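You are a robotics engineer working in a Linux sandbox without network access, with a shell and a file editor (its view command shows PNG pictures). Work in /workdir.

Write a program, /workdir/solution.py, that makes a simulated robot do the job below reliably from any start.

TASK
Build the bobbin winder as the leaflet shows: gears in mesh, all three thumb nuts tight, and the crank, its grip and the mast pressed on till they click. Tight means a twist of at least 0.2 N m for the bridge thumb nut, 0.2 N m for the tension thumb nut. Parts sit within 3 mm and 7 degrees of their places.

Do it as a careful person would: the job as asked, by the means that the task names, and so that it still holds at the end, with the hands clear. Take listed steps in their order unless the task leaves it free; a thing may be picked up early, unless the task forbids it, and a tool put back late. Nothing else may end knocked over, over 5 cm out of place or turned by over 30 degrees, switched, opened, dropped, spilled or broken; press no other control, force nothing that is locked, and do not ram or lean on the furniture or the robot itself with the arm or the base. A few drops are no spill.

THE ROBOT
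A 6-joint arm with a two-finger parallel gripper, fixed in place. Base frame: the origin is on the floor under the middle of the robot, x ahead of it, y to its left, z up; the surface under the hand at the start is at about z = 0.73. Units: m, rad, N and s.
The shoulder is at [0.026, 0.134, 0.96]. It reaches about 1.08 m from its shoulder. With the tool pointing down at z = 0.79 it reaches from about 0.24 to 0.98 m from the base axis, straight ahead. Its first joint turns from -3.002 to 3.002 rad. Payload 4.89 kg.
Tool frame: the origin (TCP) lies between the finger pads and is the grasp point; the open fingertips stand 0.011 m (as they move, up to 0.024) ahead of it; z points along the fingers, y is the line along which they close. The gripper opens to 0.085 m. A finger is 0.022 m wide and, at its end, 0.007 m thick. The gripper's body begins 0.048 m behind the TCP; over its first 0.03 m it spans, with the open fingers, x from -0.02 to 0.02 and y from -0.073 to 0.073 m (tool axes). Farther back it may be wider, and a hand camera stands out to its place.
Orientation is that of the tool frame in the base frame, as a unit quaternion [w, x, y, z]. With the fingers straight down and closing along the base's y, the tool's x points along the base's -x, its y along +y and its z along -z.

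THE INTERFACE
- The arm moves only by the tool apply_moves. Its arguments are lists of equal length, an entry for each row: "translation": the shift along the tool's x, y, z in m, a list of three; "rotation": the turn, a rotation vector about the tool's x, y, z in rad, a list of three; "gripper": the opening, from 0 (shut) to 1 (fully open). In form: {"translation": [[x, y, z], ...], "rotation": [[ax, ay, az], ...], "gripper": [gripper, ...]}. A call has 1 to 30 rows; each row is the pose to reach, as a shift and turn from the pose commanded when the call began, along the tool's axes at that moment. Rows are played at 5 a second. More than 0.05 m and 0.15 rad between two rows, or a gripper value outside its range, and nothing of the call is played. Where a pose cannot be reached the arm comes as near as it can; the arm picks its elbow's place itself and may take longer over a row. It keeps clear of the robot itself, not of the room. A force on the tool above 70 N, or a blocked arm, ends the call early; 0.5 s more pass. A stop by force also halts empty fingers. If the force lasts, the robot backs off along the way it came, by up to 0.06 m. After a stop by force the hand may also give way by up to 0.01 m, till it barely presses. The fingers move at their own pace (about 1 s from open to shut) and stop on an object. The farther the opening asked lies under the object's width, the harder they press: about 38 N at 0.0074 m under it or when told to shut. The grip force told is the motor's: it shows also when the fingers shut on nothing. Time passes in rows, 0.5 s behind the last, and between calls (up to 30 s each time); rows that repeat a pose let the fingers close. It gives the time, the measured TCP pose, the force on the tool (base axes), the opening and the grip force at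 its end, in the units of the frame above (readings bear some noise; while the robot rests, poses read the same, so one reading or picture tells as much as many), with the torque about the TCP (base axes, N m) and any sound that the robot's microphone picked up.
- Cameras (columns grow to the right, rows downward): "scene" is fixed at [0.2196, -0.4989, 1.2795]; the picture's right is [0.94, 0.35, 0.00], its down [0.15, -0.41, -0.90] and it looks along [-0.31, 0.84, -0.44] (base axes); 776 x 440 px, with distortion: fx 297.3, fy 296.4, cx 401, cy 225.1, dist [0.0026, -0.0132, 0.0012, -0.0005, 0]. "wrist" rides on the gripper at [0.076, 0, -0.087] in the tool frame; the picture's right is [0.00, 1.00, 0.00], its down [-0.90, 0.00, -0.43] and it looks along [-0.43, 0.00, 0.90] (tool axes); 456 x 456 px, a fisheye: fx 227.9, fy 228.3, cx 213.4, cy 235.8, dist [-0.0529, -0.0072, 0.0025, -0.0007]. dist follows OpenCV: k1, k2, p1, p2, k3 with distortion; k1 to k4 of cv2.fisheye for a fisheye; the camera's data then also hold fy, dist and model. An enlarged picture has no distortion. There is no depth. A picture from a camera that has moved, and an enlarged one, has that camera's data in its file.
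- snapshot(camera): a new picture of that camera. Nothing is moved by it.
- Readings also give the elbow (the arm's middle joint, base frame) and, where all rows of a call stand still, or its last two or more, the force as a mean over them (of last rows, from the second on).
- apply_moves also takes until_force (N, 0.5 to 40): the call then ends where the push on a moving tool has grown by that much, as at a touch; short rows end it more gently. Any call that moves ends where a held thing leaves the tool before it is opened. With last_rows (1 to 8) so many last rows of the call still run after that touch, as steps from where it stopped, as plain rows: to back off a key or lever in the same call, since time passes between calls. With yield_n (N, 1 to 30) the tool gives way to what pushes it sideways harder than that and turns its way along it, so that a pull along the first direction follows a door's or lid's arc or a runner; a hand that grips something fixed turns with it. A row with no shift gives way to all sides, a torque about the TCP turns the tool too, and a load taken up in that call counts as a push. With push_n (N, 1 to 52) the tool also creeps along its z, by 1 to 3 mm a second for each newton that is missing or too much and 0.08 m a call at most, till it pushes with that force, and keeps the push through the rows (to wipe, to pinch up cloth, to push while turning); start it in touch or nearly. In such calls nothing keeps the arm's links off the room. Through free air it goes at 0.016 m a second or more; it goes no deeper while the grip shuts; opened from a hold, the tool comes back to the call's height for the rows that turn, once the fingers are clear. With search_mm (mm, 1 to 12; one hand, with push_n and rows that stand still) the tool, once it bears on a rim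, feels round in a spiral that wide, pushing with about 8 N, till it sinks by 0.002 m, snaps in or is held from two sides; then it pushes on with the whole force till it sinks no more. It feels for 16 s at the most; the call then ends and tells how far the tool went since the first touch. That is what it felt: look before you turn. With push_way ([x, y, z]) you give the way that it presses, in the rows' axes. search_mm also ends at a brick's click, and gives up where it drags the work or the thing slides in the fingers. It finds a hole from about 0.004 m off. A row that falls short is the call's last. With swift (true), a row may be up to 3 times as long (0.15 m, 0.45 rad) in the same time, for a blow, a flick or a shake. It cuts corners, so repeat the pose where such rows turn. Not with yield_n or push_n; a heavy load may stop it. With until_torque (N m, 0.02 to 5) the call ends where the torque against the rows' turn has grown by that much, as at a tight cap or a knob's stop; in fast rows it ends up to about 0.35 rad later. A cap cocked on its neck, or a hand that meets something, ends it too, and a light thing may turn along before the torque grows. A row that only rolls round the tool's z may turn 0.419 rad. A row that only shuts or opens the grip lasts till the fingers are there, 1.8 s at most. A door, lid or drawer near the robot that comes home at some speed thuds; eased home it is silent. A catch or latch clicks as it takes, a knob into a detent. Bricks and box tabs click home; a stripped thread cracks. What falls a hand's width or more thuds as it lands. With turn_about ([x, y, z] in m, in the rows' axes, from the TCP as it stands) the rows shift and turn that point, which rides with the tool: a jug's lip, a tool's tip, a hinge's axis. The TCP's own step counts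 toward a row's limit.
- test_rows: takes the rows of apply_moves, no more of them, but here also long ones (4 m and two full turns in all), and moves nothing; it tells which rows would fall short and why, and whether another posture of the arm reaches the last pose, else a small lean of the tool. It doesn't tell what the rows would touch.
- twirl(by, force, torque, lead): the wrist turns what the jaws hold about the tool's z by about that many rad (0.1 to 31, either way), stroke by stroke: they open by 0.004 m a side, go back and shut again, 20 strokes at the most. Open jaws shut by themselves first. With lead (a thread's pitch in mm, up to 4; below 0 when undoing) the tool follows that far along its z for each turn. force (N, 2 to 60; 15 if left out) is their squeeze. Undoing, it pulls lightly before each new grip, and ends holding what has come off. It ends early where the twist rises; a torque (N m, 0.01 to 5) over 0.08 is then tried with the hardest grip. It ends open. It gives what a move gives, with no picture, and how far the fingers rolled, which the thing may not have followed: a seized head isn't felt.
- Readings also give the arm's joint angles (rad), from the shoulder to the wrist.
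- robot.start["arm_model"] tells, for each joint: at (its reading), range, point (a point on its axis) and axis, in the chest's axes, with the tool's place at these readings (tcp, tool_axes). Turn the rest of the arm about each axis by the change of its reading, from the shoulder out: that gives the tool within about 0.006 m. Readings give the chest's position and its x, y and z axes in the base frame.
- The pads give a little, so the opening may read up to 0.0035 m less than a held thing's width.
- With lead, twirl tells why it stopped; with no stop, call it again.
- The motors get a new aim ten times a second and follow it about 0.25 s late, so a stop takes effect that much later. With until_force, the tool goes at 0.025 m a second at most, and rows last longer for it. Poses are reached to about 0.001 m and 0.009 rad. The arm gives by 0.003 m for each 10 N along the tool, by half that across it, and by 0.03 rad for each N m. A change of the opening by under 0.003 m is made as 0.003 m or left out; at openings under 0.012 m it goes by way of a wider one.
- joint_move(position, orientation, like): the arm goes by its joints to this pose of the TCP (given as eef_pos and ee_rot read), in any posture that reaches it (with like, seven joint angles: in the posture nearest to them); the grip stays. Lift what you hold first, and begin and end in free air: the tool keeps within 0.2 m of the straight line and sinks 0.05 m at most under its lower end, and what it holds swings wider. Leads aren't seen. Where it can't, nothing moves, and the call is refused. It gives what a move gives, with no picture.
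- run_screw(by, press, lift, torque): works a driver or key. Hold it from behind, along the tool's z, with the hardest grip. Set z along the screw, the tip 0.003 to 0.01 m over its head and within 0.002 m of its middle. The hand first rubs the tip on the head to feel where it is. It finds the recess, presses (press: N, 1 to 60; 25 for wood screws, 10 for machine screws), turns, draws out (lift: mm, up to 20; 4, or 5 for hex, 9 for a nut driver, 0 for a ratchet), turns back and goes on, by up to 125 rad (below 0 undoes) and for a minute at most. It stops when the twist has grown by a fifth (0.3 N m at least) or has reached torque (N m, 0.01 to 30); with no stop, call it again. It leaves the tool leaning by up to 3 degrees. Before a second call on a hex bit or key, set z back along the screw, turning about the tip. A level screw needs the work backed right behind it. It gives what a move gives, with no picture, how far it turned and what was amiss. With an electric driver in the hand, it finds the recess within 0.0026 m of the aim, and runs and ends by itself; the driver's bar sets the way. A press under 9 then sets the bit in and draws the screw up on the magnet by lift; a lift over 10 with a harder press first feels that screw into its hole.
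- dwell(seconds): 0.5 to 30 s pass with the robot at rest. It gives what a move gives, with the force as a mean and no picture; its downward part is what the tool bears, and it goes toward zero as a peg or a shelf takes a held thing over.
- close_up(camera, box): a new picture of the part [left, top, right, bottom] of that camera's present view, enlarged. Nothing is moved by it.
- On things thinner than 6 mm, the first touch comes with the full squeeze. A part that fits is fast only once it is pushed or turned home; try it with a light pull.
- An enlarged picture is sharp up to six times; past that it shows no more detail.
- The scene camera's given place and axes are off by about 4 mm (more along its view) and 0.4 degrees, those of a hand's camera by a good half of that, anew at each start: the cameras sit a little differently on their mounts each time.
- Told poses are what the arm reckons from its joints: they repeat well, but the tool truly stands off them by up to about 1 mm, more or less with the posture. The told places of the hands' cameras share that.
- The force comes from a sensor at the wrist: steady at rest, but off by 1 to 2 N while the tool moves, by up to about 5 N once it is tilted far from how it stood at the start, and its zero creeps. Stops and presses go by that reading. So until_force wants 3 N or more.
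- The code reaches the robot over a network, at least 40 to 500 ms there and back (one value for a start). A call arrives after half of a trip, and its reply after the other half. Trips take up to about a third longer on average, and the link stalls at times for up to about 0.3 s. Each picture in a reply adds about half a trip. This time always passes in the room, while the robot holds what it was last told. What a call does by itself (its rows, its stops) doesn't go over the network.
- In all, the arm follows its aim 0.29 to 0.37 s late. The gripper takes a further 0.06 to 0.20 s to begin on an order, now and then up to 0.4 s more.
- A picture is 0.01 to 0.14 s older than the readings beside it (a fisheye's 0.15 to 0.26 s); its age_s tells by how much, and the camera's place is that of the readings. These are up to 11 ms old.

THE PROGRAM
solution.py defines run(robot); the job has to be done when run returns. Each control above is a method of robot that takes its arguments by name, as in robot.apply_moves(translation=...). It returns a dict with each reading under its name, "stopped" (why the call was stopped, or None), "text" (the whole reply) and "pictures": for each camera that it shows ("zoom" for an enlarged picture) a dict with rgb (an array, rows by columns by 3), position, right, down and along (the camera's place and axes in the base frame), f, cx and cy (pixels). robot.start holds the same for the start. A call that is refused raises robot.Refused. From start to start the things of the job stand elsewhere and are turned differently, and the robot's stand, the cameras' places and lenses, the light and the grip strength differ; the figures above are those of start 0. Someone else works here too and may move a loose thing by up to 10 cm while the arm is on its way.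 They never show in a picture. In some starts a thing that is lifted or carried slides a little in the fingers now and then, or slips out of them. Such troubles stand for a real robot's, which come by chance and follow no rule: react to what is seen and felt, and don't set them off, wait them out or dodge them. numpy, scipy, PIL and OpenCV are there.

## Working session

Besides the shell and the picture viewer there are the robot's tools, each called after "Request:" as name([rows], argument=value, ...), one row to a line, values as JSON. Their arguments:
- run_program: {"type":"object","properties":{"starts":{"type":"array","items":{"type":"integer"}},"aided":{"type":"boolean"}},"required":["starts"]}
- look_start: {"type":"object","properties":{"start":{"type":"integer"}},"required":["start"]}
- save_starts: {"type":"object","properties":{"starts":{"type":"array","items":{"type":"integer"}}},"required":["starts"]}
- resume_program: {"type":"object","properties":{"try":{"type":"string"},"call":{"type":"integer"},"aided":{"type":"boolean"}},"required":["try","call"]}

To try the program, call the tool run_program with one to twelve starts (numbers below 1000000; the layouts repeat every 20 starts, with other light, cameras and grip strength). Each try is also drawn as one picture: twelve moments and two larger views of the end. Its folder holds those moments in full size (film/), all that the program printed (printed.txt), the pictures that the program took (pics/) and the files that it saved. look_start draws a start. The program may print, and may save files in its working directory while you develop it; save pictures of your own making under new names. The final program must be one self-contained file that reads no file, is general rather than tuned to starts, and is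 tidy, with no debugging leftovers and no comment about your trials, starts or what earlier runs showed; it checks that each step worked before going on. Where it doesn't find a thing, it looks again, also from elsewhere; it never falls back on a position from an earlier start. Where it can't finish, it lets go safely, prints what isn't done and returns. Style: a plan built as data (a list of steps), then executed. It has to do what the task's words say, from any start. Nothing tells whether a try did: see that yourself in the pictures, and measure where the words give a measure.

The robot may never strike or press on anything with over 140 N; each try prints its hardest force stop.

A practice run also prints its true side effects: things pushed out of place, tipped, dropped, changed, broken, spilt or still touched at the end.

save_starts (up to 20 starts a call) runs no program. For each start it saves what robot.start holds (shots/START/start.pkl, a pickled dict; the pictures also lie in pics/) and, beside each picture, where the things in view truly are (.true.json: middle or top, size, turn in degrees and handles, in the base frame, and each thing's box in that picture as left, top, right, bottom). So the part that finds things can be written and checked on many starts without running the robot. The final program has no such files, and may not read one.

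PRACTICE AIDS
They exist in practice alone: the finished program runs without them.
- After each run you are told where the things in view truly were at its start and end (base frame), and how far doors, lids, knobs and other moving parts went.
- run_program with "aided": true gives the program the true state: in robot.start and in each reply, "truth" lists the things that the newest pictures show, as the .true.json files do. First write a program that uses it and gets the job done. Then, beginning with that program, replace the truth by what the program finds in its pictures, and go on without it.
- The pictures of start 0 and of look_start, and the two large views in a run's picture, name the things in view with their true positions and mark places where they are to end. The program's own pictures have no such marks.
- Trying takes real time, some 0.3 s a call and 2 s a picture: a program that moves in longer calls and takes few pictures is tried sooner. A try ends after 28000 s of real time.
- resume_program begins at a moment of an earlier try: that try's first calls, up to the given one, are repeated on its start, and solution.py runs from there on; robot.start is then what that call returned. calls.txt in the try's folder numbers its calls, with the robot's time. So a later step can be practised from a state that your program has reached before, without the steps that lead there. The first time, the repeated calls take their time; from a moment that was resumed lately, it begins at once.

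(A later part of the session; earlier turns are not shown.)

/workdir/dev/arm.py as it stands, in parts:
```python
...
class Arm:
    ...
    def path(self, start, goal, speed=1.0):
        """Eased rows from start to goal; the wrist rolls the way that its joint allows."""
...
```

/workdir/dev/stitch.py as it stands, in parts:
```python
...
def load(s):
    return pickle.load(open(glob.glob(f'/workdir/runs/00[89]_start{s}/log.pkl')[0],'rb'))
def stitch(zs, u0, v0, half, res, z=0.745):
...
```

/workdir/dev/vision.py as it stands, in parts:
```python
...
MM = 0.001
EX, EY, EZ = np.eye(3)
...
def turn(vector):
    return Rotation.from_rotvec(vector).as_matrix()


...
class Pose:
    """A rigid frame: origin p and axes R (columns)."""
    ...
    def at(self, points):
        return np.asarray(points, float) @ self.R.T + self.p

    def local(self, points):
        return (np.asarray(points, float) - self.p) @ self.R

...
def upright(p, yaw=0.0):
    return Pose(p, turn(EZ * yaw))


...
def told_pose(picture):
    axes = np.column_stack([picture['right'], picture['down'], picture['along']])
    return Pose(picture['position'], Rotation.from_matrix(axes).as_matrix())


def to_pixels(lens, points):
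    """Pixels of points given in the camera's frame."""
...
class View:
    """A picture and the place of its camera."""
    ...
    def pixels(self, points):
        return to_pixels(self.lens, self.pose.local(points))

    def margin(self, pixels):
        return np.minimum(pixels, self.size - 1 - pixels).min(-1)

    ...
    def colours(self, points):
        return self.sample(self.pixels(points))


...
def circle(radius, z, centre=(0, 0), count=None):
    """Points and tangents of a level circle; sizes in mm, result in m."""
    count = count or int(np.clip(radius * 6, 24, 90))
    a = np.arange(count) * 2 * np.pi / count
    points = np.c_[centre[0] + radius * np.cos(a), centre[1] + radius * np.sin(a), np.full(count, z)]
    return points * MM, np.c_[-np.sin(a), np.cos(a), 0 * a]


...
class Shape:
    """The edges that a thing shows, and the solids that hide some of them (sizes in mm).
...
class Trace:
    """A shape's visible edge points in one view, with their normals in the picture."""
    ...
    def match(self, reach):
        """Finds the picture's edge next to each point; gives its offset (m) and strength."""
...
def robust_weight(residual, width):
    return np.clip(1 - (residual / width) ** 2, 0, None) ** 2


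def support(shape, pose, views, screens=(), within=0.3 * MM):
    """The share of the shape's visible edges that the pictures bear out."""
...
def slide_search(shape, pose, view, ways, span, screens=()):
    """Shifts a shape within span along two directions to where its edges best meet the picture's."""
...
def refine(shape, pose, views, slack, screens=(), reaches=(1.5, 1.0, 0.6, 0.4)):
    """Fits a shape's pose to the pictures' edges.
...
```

View /workdir/start0/pics/000_scene.png

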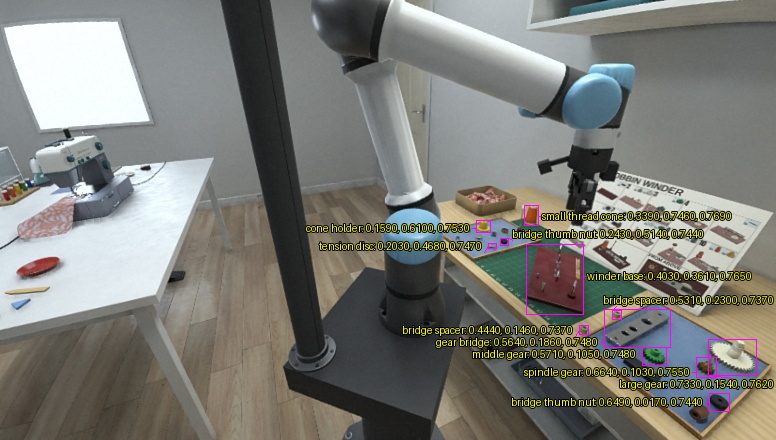

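```bash
cd /workdir; cat > tmp/show.py <<'E'
import pickle, numpy as np, cv2, sys
log, truth = pickle.load(open('runs/011_start0/log.pkl','rb'))
for t in truth: print(t)
ims=[l[4]['rgb'] for l in log]
print([l[0] for l in log])
while len(ims)%4: ims.append(np.zeros_like(ims[0]))
rows=[np.hstack(ims[i:i+4]) for i in range(0,len(ims),4)]
cv2.imwrite('tmp/a.png', np.vstack(rows[:3])[...,::-1])
E
python3 tmp/show.py
```

```text
{'name': 'winder base', 'centre': [0.403, 0.361, 0.765], 'size': [0.3, 0.136, 0.07], 'yaw': 82.0, 'tilt': 0, 'foot_top_z': [0.73, 0.8]}
{'name': 'large gear', 'centre': [0.733, 0.154, 0.762], 'size': [0.075, 0.075, 0.05], 'yaw': -16.0, 'tilt': 0, 'foot_top_z': [0.737, 0.787]}
{'name': 'middle gear', 'centre': [0.571, 0.105, 0.748], 'size': [0.039, 0.039, 0.022], 'yaw': -119.0, 'tilt': 0, 'foot_top_z': [0.737, 0.759]}
{'name': 'spindle gear', 'centre': [0.664, 0.103, 0.755], 'size': [0.027, 0.027, 0.037], 'yaw': -45.0, 'tilt': 0, 'foot_top_z': [0.737, 0.774]}
{'name': 'bridge spacer', 'centre': [0.531, 0.23, 0.737], 'size': [0.016, 0.016, 0.014], 'yaw': -24.0, 'tilt': 0, 'foot_top_z': [0.73, 0.744]}
{'name': 'bridge spacer', 'centre': [0.444, 0.146, 0.737], 'size': [0.016, 0.016, 0.014], 'yaw': -52.0, 'tilt': 0, 'foot_top_z': [0.73, 0.744]}
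{'name': 'gear bridge', 'centre': [0.564, 0.186, 0.748], 'size': [0.198, 0.034, 0.006], 'yaw': 45.0, 'tilt': 0, 'foot_top_z': [0.745, 0.751]}
{'name': 'bare steel bobbin', 'centre': [0.203, 0.564, 0.743], 'size': [0.02, 0.02, 0.012], 'yaw': -44.0, 'tilt': 0, 'foot_top_z': [0.737, 0.748]}
{'name': 'tension disc', 'centre': [0.153, 0.52, 0.747], 'size': [0.028, 0.027, 0.004], 'yaw': -46.0, 'tilt': 0, 'foot_top_z': [0.745, 0.749]}
{'name': 'tension disc', 'centre': [0.203, 0.468, 0.747], 'size': [0.028, 0.027, 0.004], 'yaw': -46.0, 'tilt': 0, 'foot_top_z': [0.745, 0.749]}
{'name': 'tension felt', 'centre': [0.102, 0.571, 0.747], 'size': [0.026, 0.025, 0.004], 'yaw': -46.0, 'tilt': 0, 'foot_top_z': [0.745, 0.749]}
{'name': 'tension spring', 'centre': [0.082, 0.479, 0.744], 'size': [0.014, 0.014, 0.015], 'yaw': 119.0, 'tilt': 0, 'foot_top_z': [0.737, 0.752]}
{'name': 'cone holder', 'centre': [0.159, 0.61, 0.753], 'size': [0.054, 0.054, 0.032], 'yaw': -46.0, 'tilt': 0, 'foot_top_z': [0.737, 0.769]}
{'name': 'small thread cone', 'centre': [0.339, 0.746, 0.769], 'size': [0.048, 0.048, 0.078], 'yaw': 59.0, 'tilt': 0, 'foot_top_z': [0.73, 0.808]}
{'name': 'bridge thumb nut', 'centre': [0.649, 0.017, 0.744], 'size': [0.026, 0.026, 0.014], 'yaw': 13.0, 'tilt': 0, 'foot_top_z': [0.737, 0.751]}
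{'name': 'bridge thumb nut', 'centre': [0.243, 0.514, 0.744], 'size': [0.026, 0.026, 0.014], 'yaw': -94.0, 'tilt': 0, 'foot_top_z': [0.737, 0.751]}
[0, 0, 0, 1, 1, 1, 2, 2, 2, 3, 3, 3, 4, 4, 4, 5, 5, 5]
```

View /workdir/tmp/a.png

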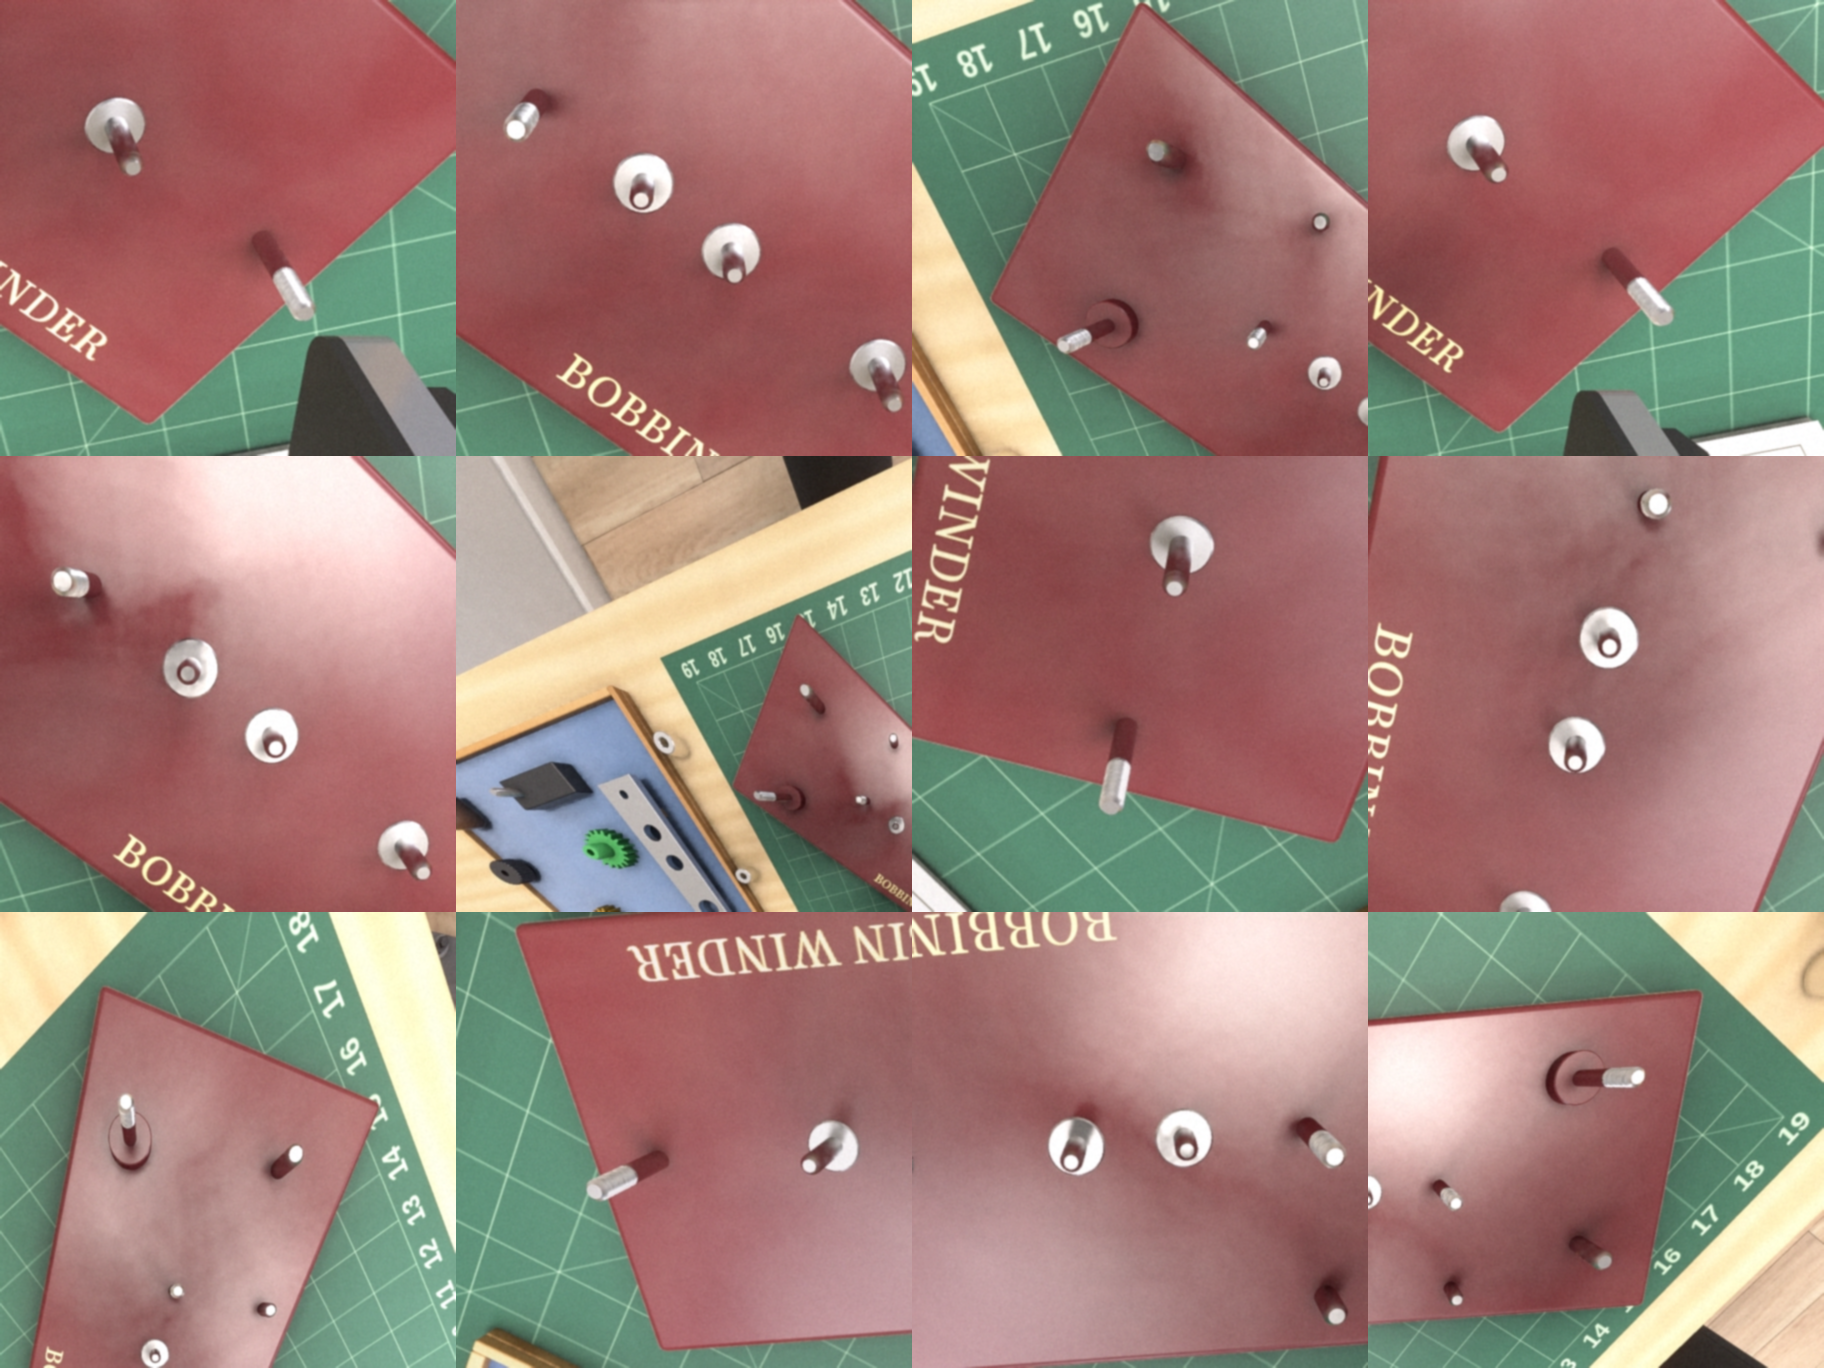

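```bash
cd /workdir; cat > tmp/tri.py <<'E'
import pickle, numpy as np, cv2, sys
exec(open('dev/vision.py').read())
from scipy.optimize import least_squares
np.set_printoptions(precision=2, suppress=True, linewidth=150)
log, truth = pickle.load(open('runs/011_start0/log.pkl','rb'))
obs = {
 'rstud': [(0,303,311),(3,1662-1368,315),(6,1110-912,806-456),(9,597-456,1190-912)],
 'large': [(0,132,166),(1,894-456,403),(3,1499-1368,174),(4,423,873-456),(6,1174-912,588-456),(9,809-456,1165-912)],
 'middle':[(1,734-456,275),(4,275,747-456),(7,1575-1368,762-456),(10,1071-912,1162-912)],
 'spindle':[(1,641-456,200),(2,1323-912,381),(4,187,672-456),(7,1609-1368,646-456),(10,1187-912,1150-912),(8,155,1358-912)],
 'lstud':[(1,515-456,129),(2,1253-912,342),(4,62,581-456),(7,1657-1368,503-456),(10,1335-912,1156-912),(11,1455-1368,1203-912),(8,177,1291-912)],
 'mast':[(2,1320-912,221),(8,270,1309-912),(11,1457-1368,1300-912),(10,1337-912,1315-912),(5,893-456,738-456)],
 'cone':[(2,1156-912,151),(8,295,1154-912),(11,1603-1368,1261-912),(5,805-456,690-456)],
 'tension':[(2,1064-912,345),(8,125,1102-912),(11,1637-1368,1076-912)],
 'w_large':[(0,114,125),(3,1475-1368,143),(4,403,846-456),(6,1181-912,544-456),(9,832-456,1146-912),(1,877-456,365)],
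 'w_mid':[(1,730-456,251),(4,271,735-456),(7,1576-1368,744-456),(10,1076-912,1146-912)],
 'w_sp':[(1,642-456,183),(4,190,668-456),(7,1608-1368,637-456),(10,1184-912,1138-912)],
}
B = upright([0.403,0.361,0.745], np.radians(82))
names=list(obs)
def res(x):
    E = Pose(x[:3]*MM, turn(x[3:6]*1e-3)); out=[x[:3]*0.05, x[3:6]*0.02]
    for i,n in enumerate(names):
        P = B.at(x[6+3*i:9+3*i]*MM)
        for k,u,v in obs[n]:
            pic=log[k][4]
            out.append(to_pixels(pic,(told_pose(pic)@E).local(P))-(u,v))
    return np.concatenate(out)
s=least_squares(res,np.zeros(6+3*len(names)))
print(s.x[:6], np.sqrt(np.mean(s.fun**2)))
for i,n in enumerate(names): print(n, s.x[6+3*i:9+3*i])
print(s.fun[6:].reshape(-1,2).T)
E
python3 tmp/tri.py
```

```text
[-0.56  2.04 -4.84 -7.28  6.25 -0.63] 0.47247279776418627
rstud [125.83   0.71  45.26]
large [70.48  0.62 34.06]
middle [16.1   0.46 29.16]
spindle [-13.79   0.35  25.95]
lstud [-47.75   0.1   45.61]
mast [-54.12  50.29  24.71]
cone [-113.81   32.03   36.17]
tension [-101.79  -40.23   61.76]
w_large [70.09  0.54  9.52]
w_mid [16.01  0.4   9.4 ]
w_sp [-13.89   0.29   9.89]
[[-0.31  0.2   0.74 -1.33  0.67  0.41 -0.79 -0.22  0.14 -0.3  -0.07  0.11  0.09  0.33 -0.74  0.14  0.14  0.42 -0.02  0.11 -0.13 -0.13 -0.07  0.64
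  -0.23  0.64  0.64 -0.5   0.5  -0.08 -0.13 -0.14 -0.26  0.2  -0.19 -0.22 -0.93  0.53 -0.72  0.15  0.31 -0.38 -0.37  1.02  0.15  0.17 -0.28 -0.11
   0.38 -0.01 -0.46  0.14  0.11]
 [-0.43  0.98 -1.56  0.58  0.45  0.65 -0.22 -0.89 -0.34 -0.03 -0.2   0.27  0.32 -0.18 -0.93  0.76  0.73  0.58 -0.05 -0.37 -0.07  0.46 -0.04  0.67
  -0.63 -0.43 -0.12  0.07  0.77 -0.67  0.05 -0.63 -0.01  0.37 -0.3  -0.22  0.24  0.01 -0.03  0.08  0.22 -0.81  0.84 -0.56  0.08 -0.21  0.02  0.58
  -0.19 -0.05 -0.39  0.81 -0.48]]
```

```bash
cd /workdir; cat > tmp/ba.py <<'E'
import pickle, numpy as np, cv2, sys
exec(open('dev/vision.py').read())
from scipy.optimize import least_squares
np.set_printoptions(precision=2, suppress=True, linewidth=150)
F = dict(rstud=(125.83,.71,45.26,2.1), large=(70.48,.62,34.06,1.9), middle=(16.1,.46,29.16,1.9), spindle=(-13.79,.35,25.95,1.9), lstud=(-47.75,.1,45.6,2.1),
 mast=(-54.12,50.29,24.7,1.7), cone=(-113.8,32,36.17,2.6), tension=(-101.8,-40.2,61.76,2.1), w_large=(70.09,.54,9.5,7), w_mid=(16,.4,9.5,7), w_sp=(-13.9,.3,9.5,7), ped=(-101.8,-40.2,18.5,10))
names=list(F)
def go(run, E0):
    log, truth = pickle.load(open(f'runs/{run}/log.pkl','rb'))
    b=truth[0]; assert b['name']=='winder base'
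    B = upright([*b['centre'][:2],0.745], np.radians(b['yaw']))
    views=[View(l[4], None) for l in log]
    for v,l in zip(views,log): v.image=l[4]['rgb'].astype(np.float32); v.told=told_pose(l[4])
    x=np.r_[E0, np.array([F[n] for n in names]).ravel()]
    def mount(x): return Pose(x[:3]*MM, turn(x[3:6]*1e-3))
    def shape(x,i):
        f=x[6+4*i:10+4*i]
        drums=[]
        if names[i][0]=='w' or names[i]=='ped': drums=[(f[0],f[1],3.6,f[2],3.6,f[2]+30)]
        return Shape([circle(f[3],f[2],f[:2],count=36)], drums=drums)
    if run!='011_start0':
        # rough start: fit the whole rigid shape in each view
        S=Shape([circle(f[3],f[2],f[:2],count=36) for f in F.values()])
        obs=[]
        for v in views:
            v.pose=v.told@mount(x)
            P=slide_search(S,B,v,(EX,EY),0.008); P=refine(S,P,[v],np.array([.01,.01,1e-5,1e-5,1e-5,.02]))
            if support(S,P,[v])>0.4:
                pts=np.array([f[:3] for f in F.values()])*MM
                px=v.pixels(P.at(pts)); ok=v.margin(px)>10
                obs.append((v,pts[ok],px[ok]))
        def r0(y):
            Bq=upright(B.p+[y[6]*MM,y[7]*MM,0],B.yaw+y[8]*1e-3)
            return np.concatenate([(to_pixels(v.lens,(v.told@mount(y)).local(Bq.at(p)))-px).ravel() for v,p,px in obs]+[y[:6]*0.01])
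        y=least_squares(r0,np.r_[E0,0,0,0],loss='soft_l1').x; print('rough',y)
        x[:6]=y[:6]; B=upright(B.p+[y[6]*MM,y[7]*MM,0],B.yaw+y[8]*1e-3)
    for reach in (0.8,0.6,0.5,0.4,0.4):
        T=[]
        for k,v in enumerate(views):
            v.pose=v.told@mount(x)
            for i in range(len(names)):
                t=Trace(v,shape(x,i),B)
                if len(t.local)>15 and t.scale>2500:
                    t.match(reach*MM); f=x[6+4*i:10+4*i]
                    t.dirs=(t.local/MM-f[:3])/f[3]; T.append((k,i,t))
        def res(x, sep=False):
            out=[]
            poses=[v.told@mount(x) for v in views]
            for k,i,t in T:
                f=x[6+4*i:10+4*i]
                px=to_pixels(views[k].lens, poses[k].local(B.at((f[:3]+t.dirs*f[3])*MM)))
                out.append(((t.found-px)*t.normal).sum(1)/t.scale/MM*np.sqrt(t.strength))
            if sep: return out
            return np.concatenate(out+[[x[8+4*names.index('tension')]-61.76], (x[6:]-np.array([F[n] for n in names]).ravel())*0.01])
        s=least_squares(res,x,loss='cauchy',f_scale=0.2); x=s.x
        print(reach, x[:6], np.median(np.abs(s.fun)))
    P=x[6:].reshape(-1,4).copy()
    o=P[names.index('w_large'),:3].copy(); d=P[0,:2]-P[4,:2]; a=np.arctan2(d[1],d[0])
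    P[:,:3]=(P[:,:3]-o)@turn(EZ*a)
    for n,p in zip(names,P): print(f'{n:8s}',p)
    # per-view shift
    r=res(x,True)
    for k in range(len(views)):
        A=np.vstack([t.normal*np.sqrt(t.strength)[:,None] for (kk,i,t) in T if kk==k] or [np.zeros((1,2))]); bb=np.concatenate([rr for (kk,i,t),rr in zip(T,r) if kk==k] or [np.zeros(1)])
        w=robust_weight(bb,0.6)
        print(log[k][0], np.linalg.lstsq(A*w[:,None],bb*w,rcond=None)[0], end=' ')
    print()
    Bf=upright(B.at(o*MM),B.yaw+a)
    pickle.dump((x[:6],Bf.p,Bf.yaw),open(f'tmp/cal_{run}.pkl','wb'))
go('011_start0',[-0.56,2.04,-4.84,-7.28,6.25,-0.63])
go('011_start9',[0,2.5,-5,0,0,0])
E
time python3 tmp/ba.py
```

```text
0.8 [-0.09  1.65 -3.8  -6.66  4.1   0.15] 0.06949177475176935
0.6 [-0.02  1.75 -3.71 -5.96  3.88 -0.17] 0.06596659896944429
0.5 [-0.02  1.74 -3.71 -5.99  3.89 -0.22] 0.06440721922191364
0.4 [-0.01  1.73 -3.72 -6.05  3.86 -0.22] 0.06430970583567694
0.4 [-0.02  1.74 -3.7  -5.98  3.9  -0.23] 0.06417145071266464
rstud    [56.18 -0.06 36.52  2.03]
large    [ 0.17 -0.01 25.4   1.82]
middle   [-53.92  -0.05  19.56   1.81]
spindle  [-83.94  -0.07  16.69   1.8 ]
lstud    [-117.92   -0.06   36.99    1.97]
mast     [-123.9    49.9    16.15    2.31]
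cone     [-183.74   32.07   28.2     2.93]
tension  [-172.01  -40.15   54.      2.05]
w_large  [0.   0.   0.   7.68]
w_mid    [-53.98  -0.05   0.45   7.61]
w_sp     [-83.92   0.05   0.3    7.64]
ped      [-171.34  -40.14   10.19    9.55]
0 [-0.02  0.01] 0 [-0.01  0.01] 0 [-0.    0.02] 1 [0.11 0.02] 1 [0.12 0.06] 1 [0. 0.] 2 [-0.06 -0.01] 2 [-0.04 -0.1 ] 2 [-0.1  -0.08] 3 [0.02 0.04] 3 [-0.03  0.04] 3 [-0.04  0.02] 4 [-0.14  0.02] 4 [-0.05 -0.02] 4 [-0.08 -0.08] 5 [ 0.03 -0.04] 5 [ 0.05 -0.  ] 5 [0.08 0.05] 
rough [  2.45   4.03  -3.73   1.42  -2.49  -0.52   0.83  -1.32 -10.16]
0.8 [  2.5   16.79 -30.75  -0.64  -2.54  -1.35] 0.0649911889228416
0.6 [  2.48  21.83 -41.41  -0.68  -2.17  -2.48] 0.05879738322446838
0.5 [  2.48  23.55 -45.04  -0.68  -2.11  -2.59] 0.05702040888604253
0.4 [  2.49  24.04 -46.04  -0.63  -2.11  -2.66] 0.05735107246449014
0.4 [  2.49  24.2  -46.39  -0.63  -2.11  -2.7 ] 0.05700997934349271
rstud    [55.97  0.11 36.41  2.04]
large    [ 0.04  0.12 25.6   1.81]
middle   [-53.63   0.09  19.44   1.81]
spindle  [-83.42   0.1   16.24   1.79]
lstud    [-117.23    0.11   36.38    1.98]
mast     [-123.21   49.84   15.07    2.32]
cone     [-182.97   31.96   26.93    2.85]
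tension  [-170.97  -39.67   53.25    2.01]
w_large  [0.   0.   0.   7.75]
w_mid    [-53.62   0.02  -0.43   7.68]
w_sp     [-83.46   0.11  -0.53   7.64]
ped      [-171.56  -39.55    8.3     9.95]
0 [-0.01  0.06] 0 [ 0.02 -0.02] 0 [0.02 0.02] 1 [ 0.21 -0.02] 1 [0.11 0.03] 1 [-0.01  0.08] 2 [-0.02 -0.04] 2 [-0.02  0.01] 2 [ 0. -0.] 3 [-0.03  0.01] 3 [-0.02 -0.05] 3 [-0.03 -0.06] 4 [-0.08 -0.03] 4 [-0.14 -0.01] 4 [-0.13 -0.06] 5 [0.09 0.07] 5 [0.05 0.07] 5 [-0.01  0.03] 
real	0m16.931s
user	0m23.557s
sys	0m0.488s
```

```bash
cd /workdir
ls runs/011_start0 runs/011_start0/film; python3 - <<'E'
import pickle, json
s=pickle.load(open('shots/0/start.pkl','rb'))
print(s['arm_model'])
for k in range(20):
    t=json.load(open(f'shots/{k}/pics/000_scene.true.json'))['things']
    print(k,[ (x['centre'],x['yaw'],x['foot_top_z']) for x in t if x['name']=='winder base'])
E
cat dev/stitch.py
```

```text
runs/011_start0:
calls.txt
film
film.png
log.pkl
pics
printed.txt
solution.py

runs/011_start0/film:
00_0s.png
01_5s.png
02_5s.png
03_10s.png
04_16s.png
05_23s.png
06_23s.png
07_30s.png
08_36s.png
09_42s.png
10_42s.png
11_44s.png
{'at': [0.25045, -0.26896, 0.0, 2.16927, 1.89909, 1.57045, 0.25063], 'range': [[-2.96706, 2.96706], [-1.65806, 1.95477], [0.0, 0.0], [0.03491, 2.86234], [-1.15192, 4.76475], [-2.96706, 2.96706], [-3.05433, 3.05433]], 'point': [[0.06, 0.0, 0.0], [0.0258, 0.1337, 0.0], [0.0258, 0.1337, 0.0], [-0.0512, -0.0212, 0.4097], [0.3082, 0.0707, 0.2829], [0.2767, 0.1937, 0.2829], [0.3735, 0.2185, 0.1828]], 'axis': [[0.0, 0.0, 1.0], [-0.2478, 0.9688, 0.0], [0.0, 0.0, 0.0], [-0.2478, 0.9688, 0.0], [0.2478, -0.9688, 0.0], [-0.9688, -0.2478, 0.0011], [-0.0011, 0.0, -1.0]], 'slides': [False, False, False, False, False, False, False], 'tcp': [0.3733, 0.2185, 0.0408], 'tool_axes':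 [[-1.0, 0.0002, 0.0011], [0.0002, 1.0, 0.0], [-0.0011, 0.0, -1.0]]}
0 [([0.403, 0.361, 0.765], 82.0, [0.73, 0.8])]
1 [([0.452, 0.395, 0.765], 59.0, [0.73, 0.8])]
2 [([0.436, 0.374, 0.765], 74.0, [0.73, 0.8])]
3 [([0.376, 0.397, 0.765], 145.0, [0.73, 0.8])]
4 [([0.42, 0.494, 0.765], 31.0, [0.73, 0.8])]
5 [([0.538, 0.358, 0.765], -129.0, [0.73, 0.8])]
6 [([0.404, 0.399, 0.765], -151.0, [0.73, 0.8])]
7 [([0.457, 0.39, 0.765], 68.0, [0.73, 0.8])]
8 [([0.542, 0.369, 0.765], -118.0, [0.73, 0.8])]
9 [([0.41, 0.504, 0.765], -28.0, [0.73, 0.8])]
10 [([0.365, 0.525, 0.765], -133.0, [0.73, 0.8])]
11 [([0.311, 0.415, 0.765], -136.0, [0.73, 0.8])]
12 [([0.363, 0.376, 0.765], 54.0, [0.73, 0.8])]
13 [([0.41, 0.463, 0.765], 43.0, [0.73, 0.8])]
14 [([0.426, 0.55, 0.765], 21.0, [0.73, 0.8])]
15 [([0.45, 0.461, 0.765], -23.0, [0.73, 0.8])]
16 [([0.428, 0.43, 0.765], 79.0, [0.73, 0.8])]
17 [([0.488, 0.428, 0.765], 118.0, [0.73, 0.8])]
18 [([0.371, 0.453, 0.765], 63.0, [0.73, 0.8])]
19 [([0.496, 0.555, 0.765], 25.0, [0.73, 0.8])]
import pickle, numpy as np, cv2, glob
eu = np.array([1,1,0])/2**.5; ev = np.array([-1,1,0])/2**.5
def load(s):
    return pickle.load(open(glob.glob(f'/workdir/runs/00[89]_start{s}/log.pkl')[0],'rb'))
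def stitch(zs, u0, v0, half, res, z=0.745):
    n=int(2*half/res); g=(np.arange(n)-n/2)*res
    P=(u0-g)[:,None,None]*eu+(v0-g)[None,:,None]*ev+np.array([0,0,z])
    out=np.zeros((n,n,3)); W=np.zeros((n,n))
    for c in zs:
        d=P-c['position']; w=d@c['along']
        x=c['cx']+c['f']*(d@c['right'])/w; y=c['cy']+c['f']*(d@c['down'])/w
        h,wd=c['rgb'].shape[:2]
        m=np.clip(np.minimum(np.minimum(x,wd-1-x),np.minimum(y,h-1-y)),0,20)*c['f']**2
        out+=cv2.remap(c['rgb'],x.astype('f4'),y.astype('f4'),cv2.INTER_LINEAR)*m[...,None]; W+=m
    return (out/np.maximum(W,1e-6)[...,None]).astype('u1')
if __name__=='__main__':
    for k,name in ((1,'a'),(3,'b')):
        ims=[]
        for s in range(19):
            L=load(s); zs=L[k][4]; p=zs[0]['position']
            im=stitch(zs,p@eu,p@ev,0.21,0.001)
            cv2.putText(im,str(s),(5,25),0,0.9,(255,0,0),2); ims.append(im)
        ims.append(ims[0]*0)
        cv2.imwrite(f'/workdir/tmp/{name}.png',np.vstack([np.hstack(ims[i*5:i*5+5]) for i in range(4)])[...,::-1])
    print([(z['f'],z['rgb'].shape) for z in zs])
```

View /workdir/runs/011_start9/film.png

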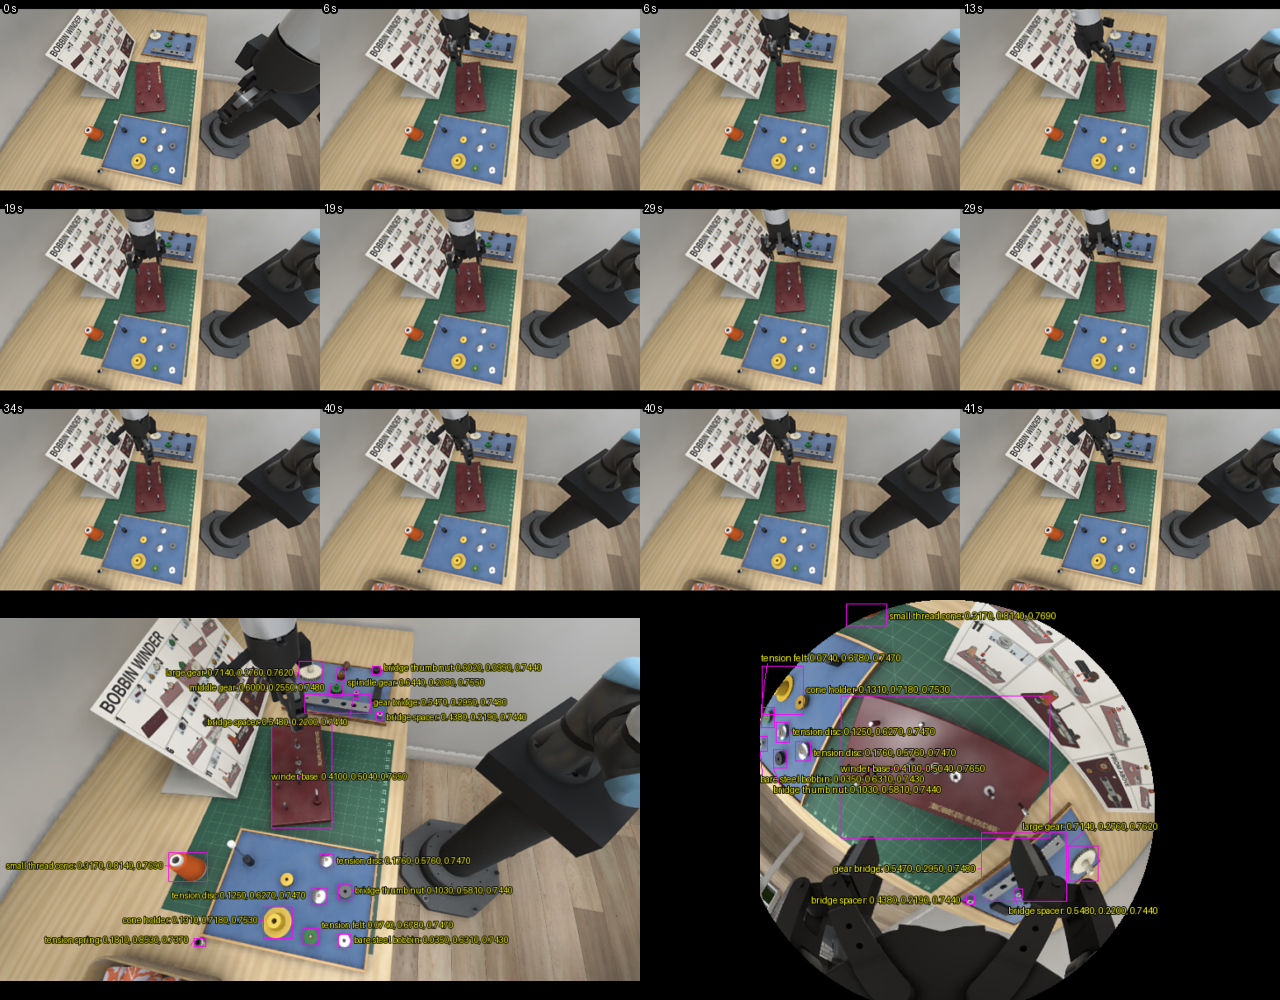

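```bash
cd /workdir; cat > tmp/s.py <<'E'
import sys; sys.path.insert(0,'dev')
from stitch import *
ims=[]
for s in (0,1,4,8,13,17):
    L=load(s); zs=L[0][4]; p=zs[0]['position']
    im=stitch(zs,0.65,0.0,0.65,0.0015,z=0.735)[200:700]
    cv2.putText(im,str(s),(5,25),0,0.9,(255,0,0),2); ims.append(im)
cv2.imwrite('tmp/a.png',np.vstack([np.hstack(ims[i*2:i*2+2]) for i in range(3)])[...,::-1])
E
python3 tmp/s.py
```

```text
Traceback (most recent call last):
  File "/workdir/tmp/s.py", line 5, in <module>
    L=load(s); zs=L[0][4]; p=zs[0]['position']
                             ~~^^^
IndexError: list index out of range
```

View /workdir/tmp/a.png

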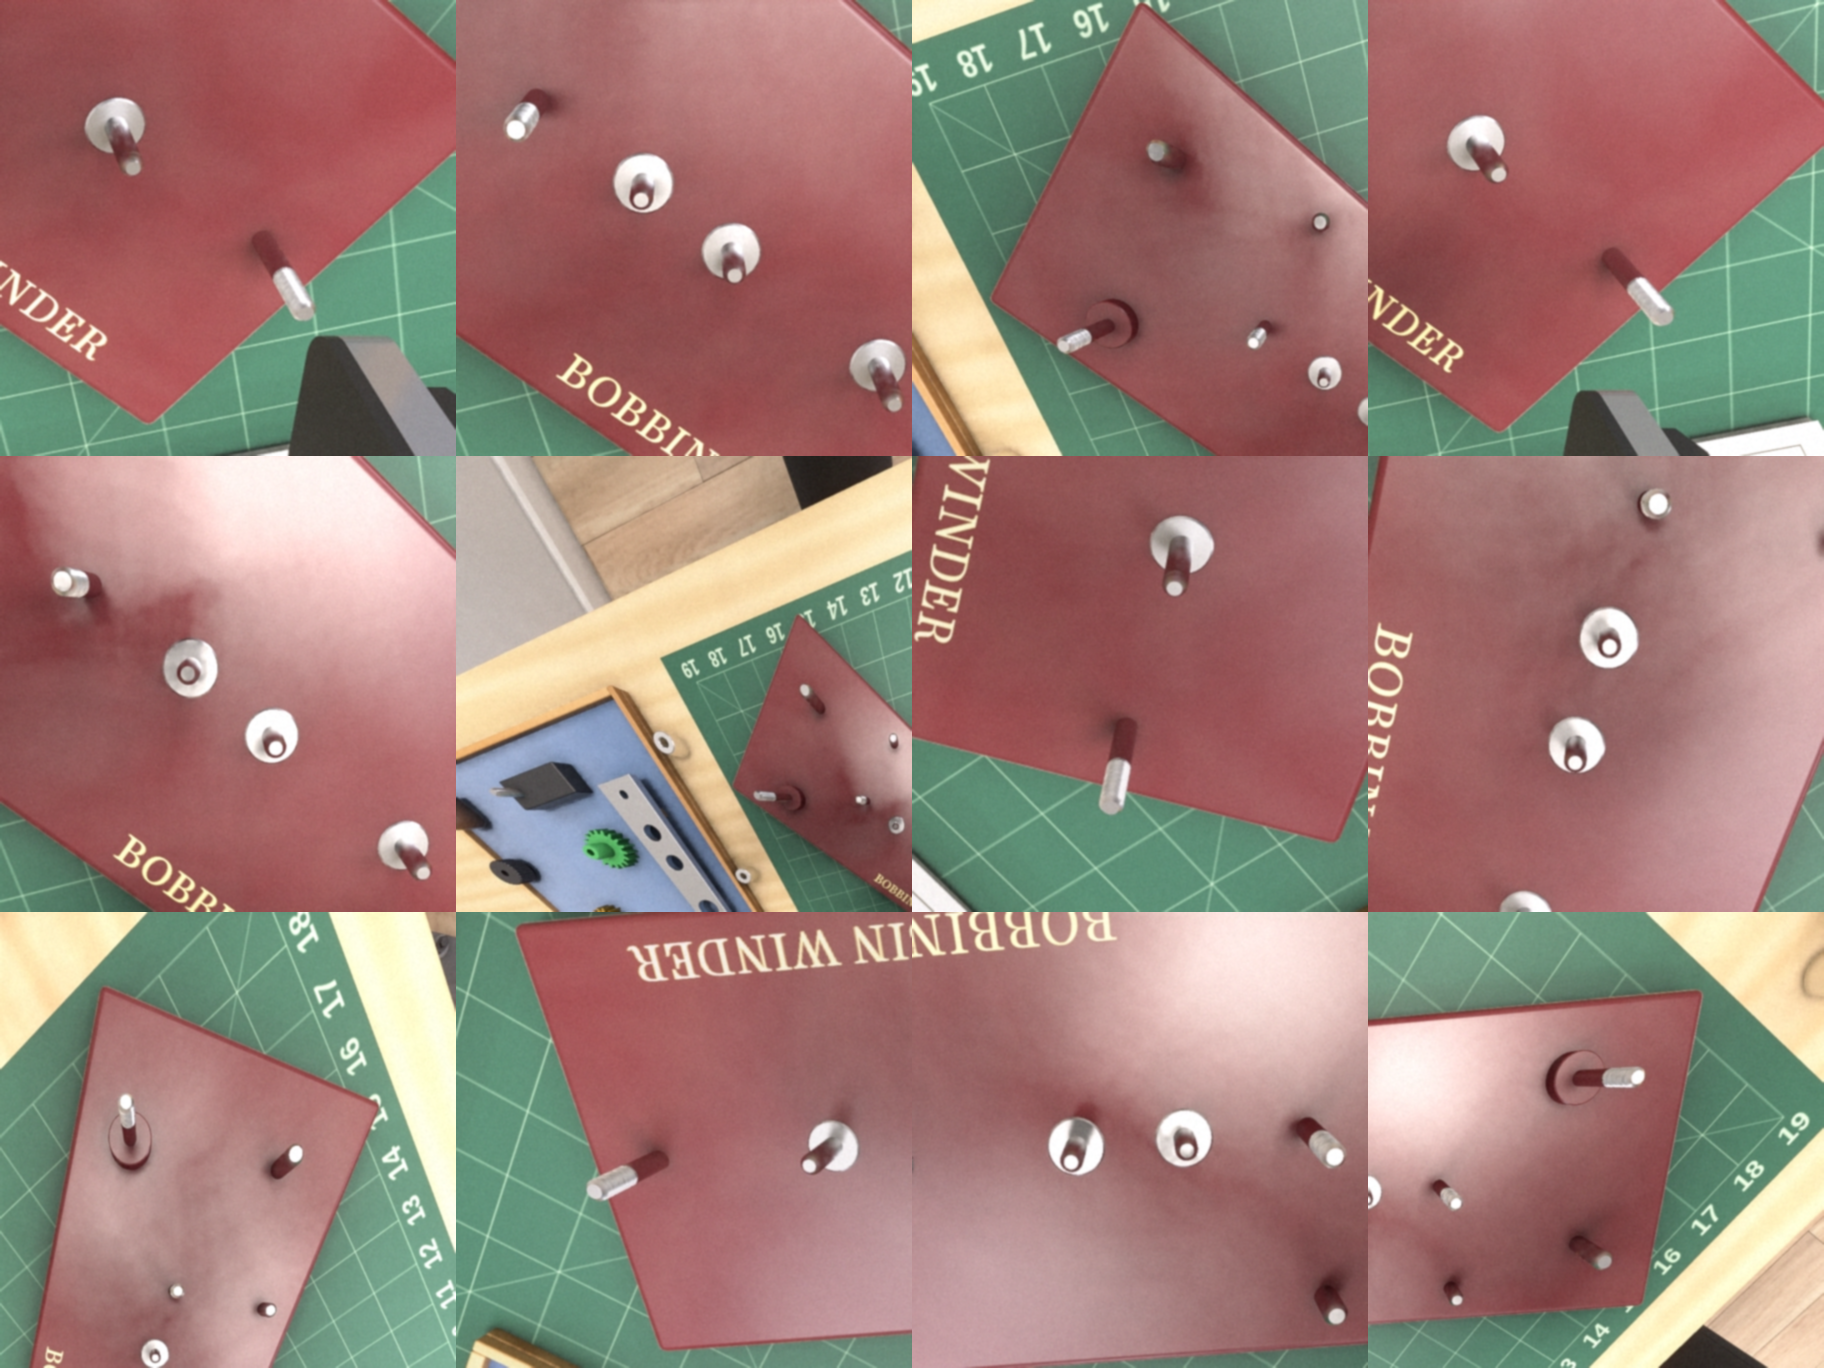

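```bash
cd /workdir; cat > tmp/s.py <<'E'
import sys; sys.path.insert(0,'dev')
from stitch import *
exec(open('dev/vision.py').read())
ims=[]
for s in (0,1,4,8,13,17):
    L=load(s); pic=L[0][2]; v=View(pic,told_pose(pic))
    u=np.arange(1.0,0.35,-0.002); w=np.arange(0.7,-0.7,-0.002)
    P=u[:,None,None]*eu+w[None,:,None]*ev+np.array([0,0,0.735])
    im=v.colours(P).astype('u1')
    cv2.putText(im,str(s),(5,25),0,0.9,(255,0,0),2); ims.append(im)
cv2.imwrite('tmp/a.png',np.vstack([np.hstack(ims[i*2:i*2+2]) for i in range(3)])[...,::-1])
E
python3 tmp/s.py
```

```text
(no output)
```

View /workdir/tmp/a.png

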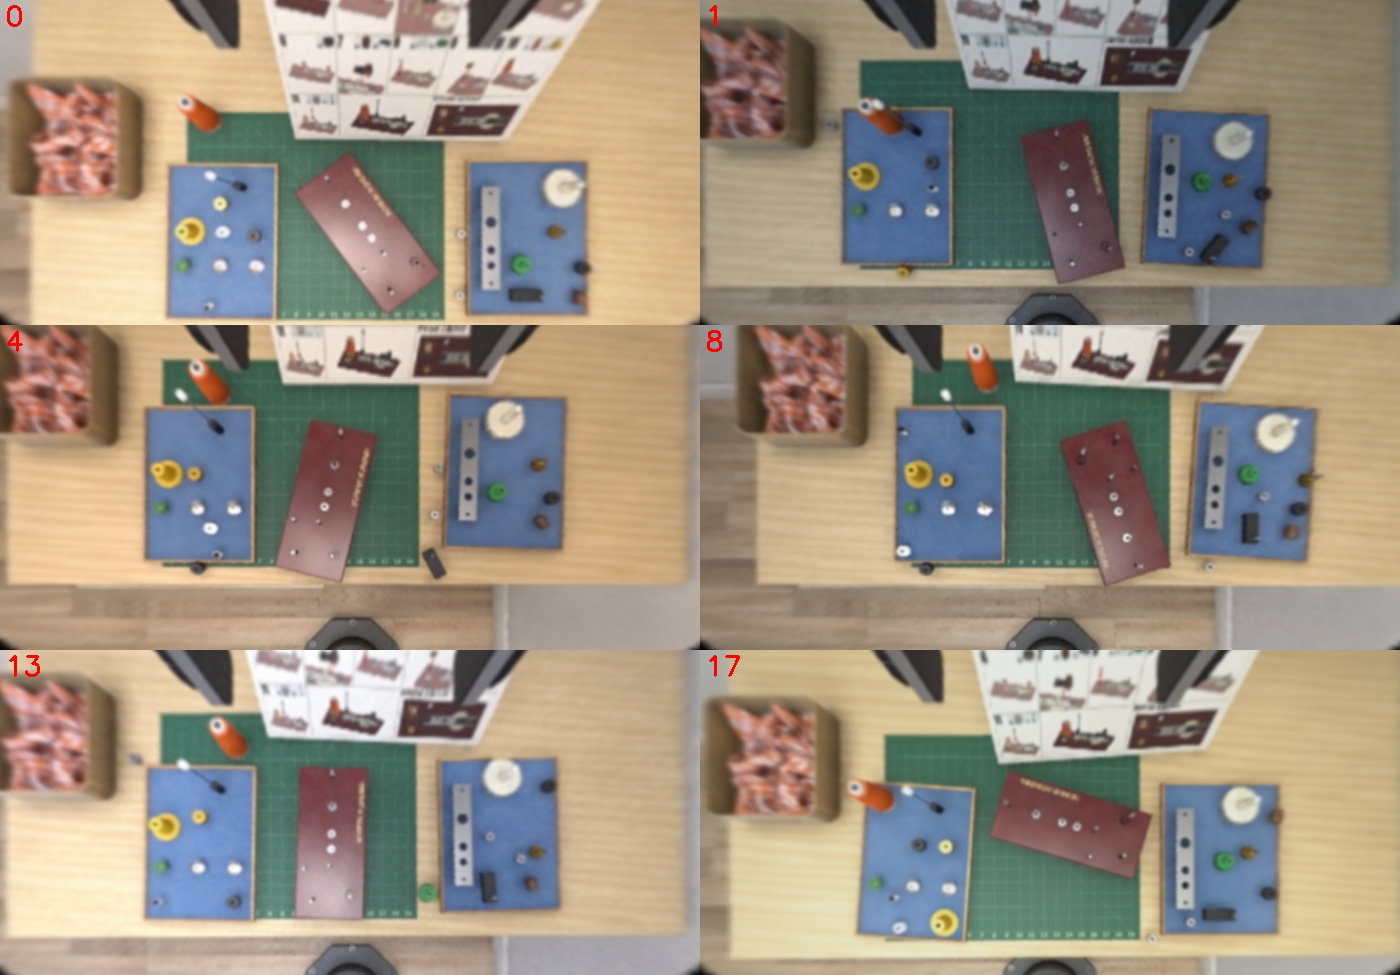

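```bash
cd /workdir; cat > tmp/m.py <<'E'
import pickle, numpy as np, cv2, sys
exec(open('dev/vision.py').read())
L=pickle.load(open('runs/006_start0/log.pkl','rb'))
names=sys.argv[1:]
ims=[]
for n in names:
    for k in ('top','side'):
        im=L[(n,k)][1]['rgb']; im=cv2.resize(im,(380,380),interpolation=cv2.INTER_AREA); ims.append(im)
while len(ims)%4: ims.append(ims[0]*0)
cv2.imwrite('tmp/a.png',np.vstack([np.hstack(ims[i:i+4]) for i in range(0,len(ims),4)])[...,::-1])
E
python3 tmp/m.py large middle spindle spacer nut crank grip bridgeA; cp tmp/a.png tmp/b.png; python3 tmp/m.py bobbin disc felt spring holder cone tnut mast
```

```text
(no output)
```

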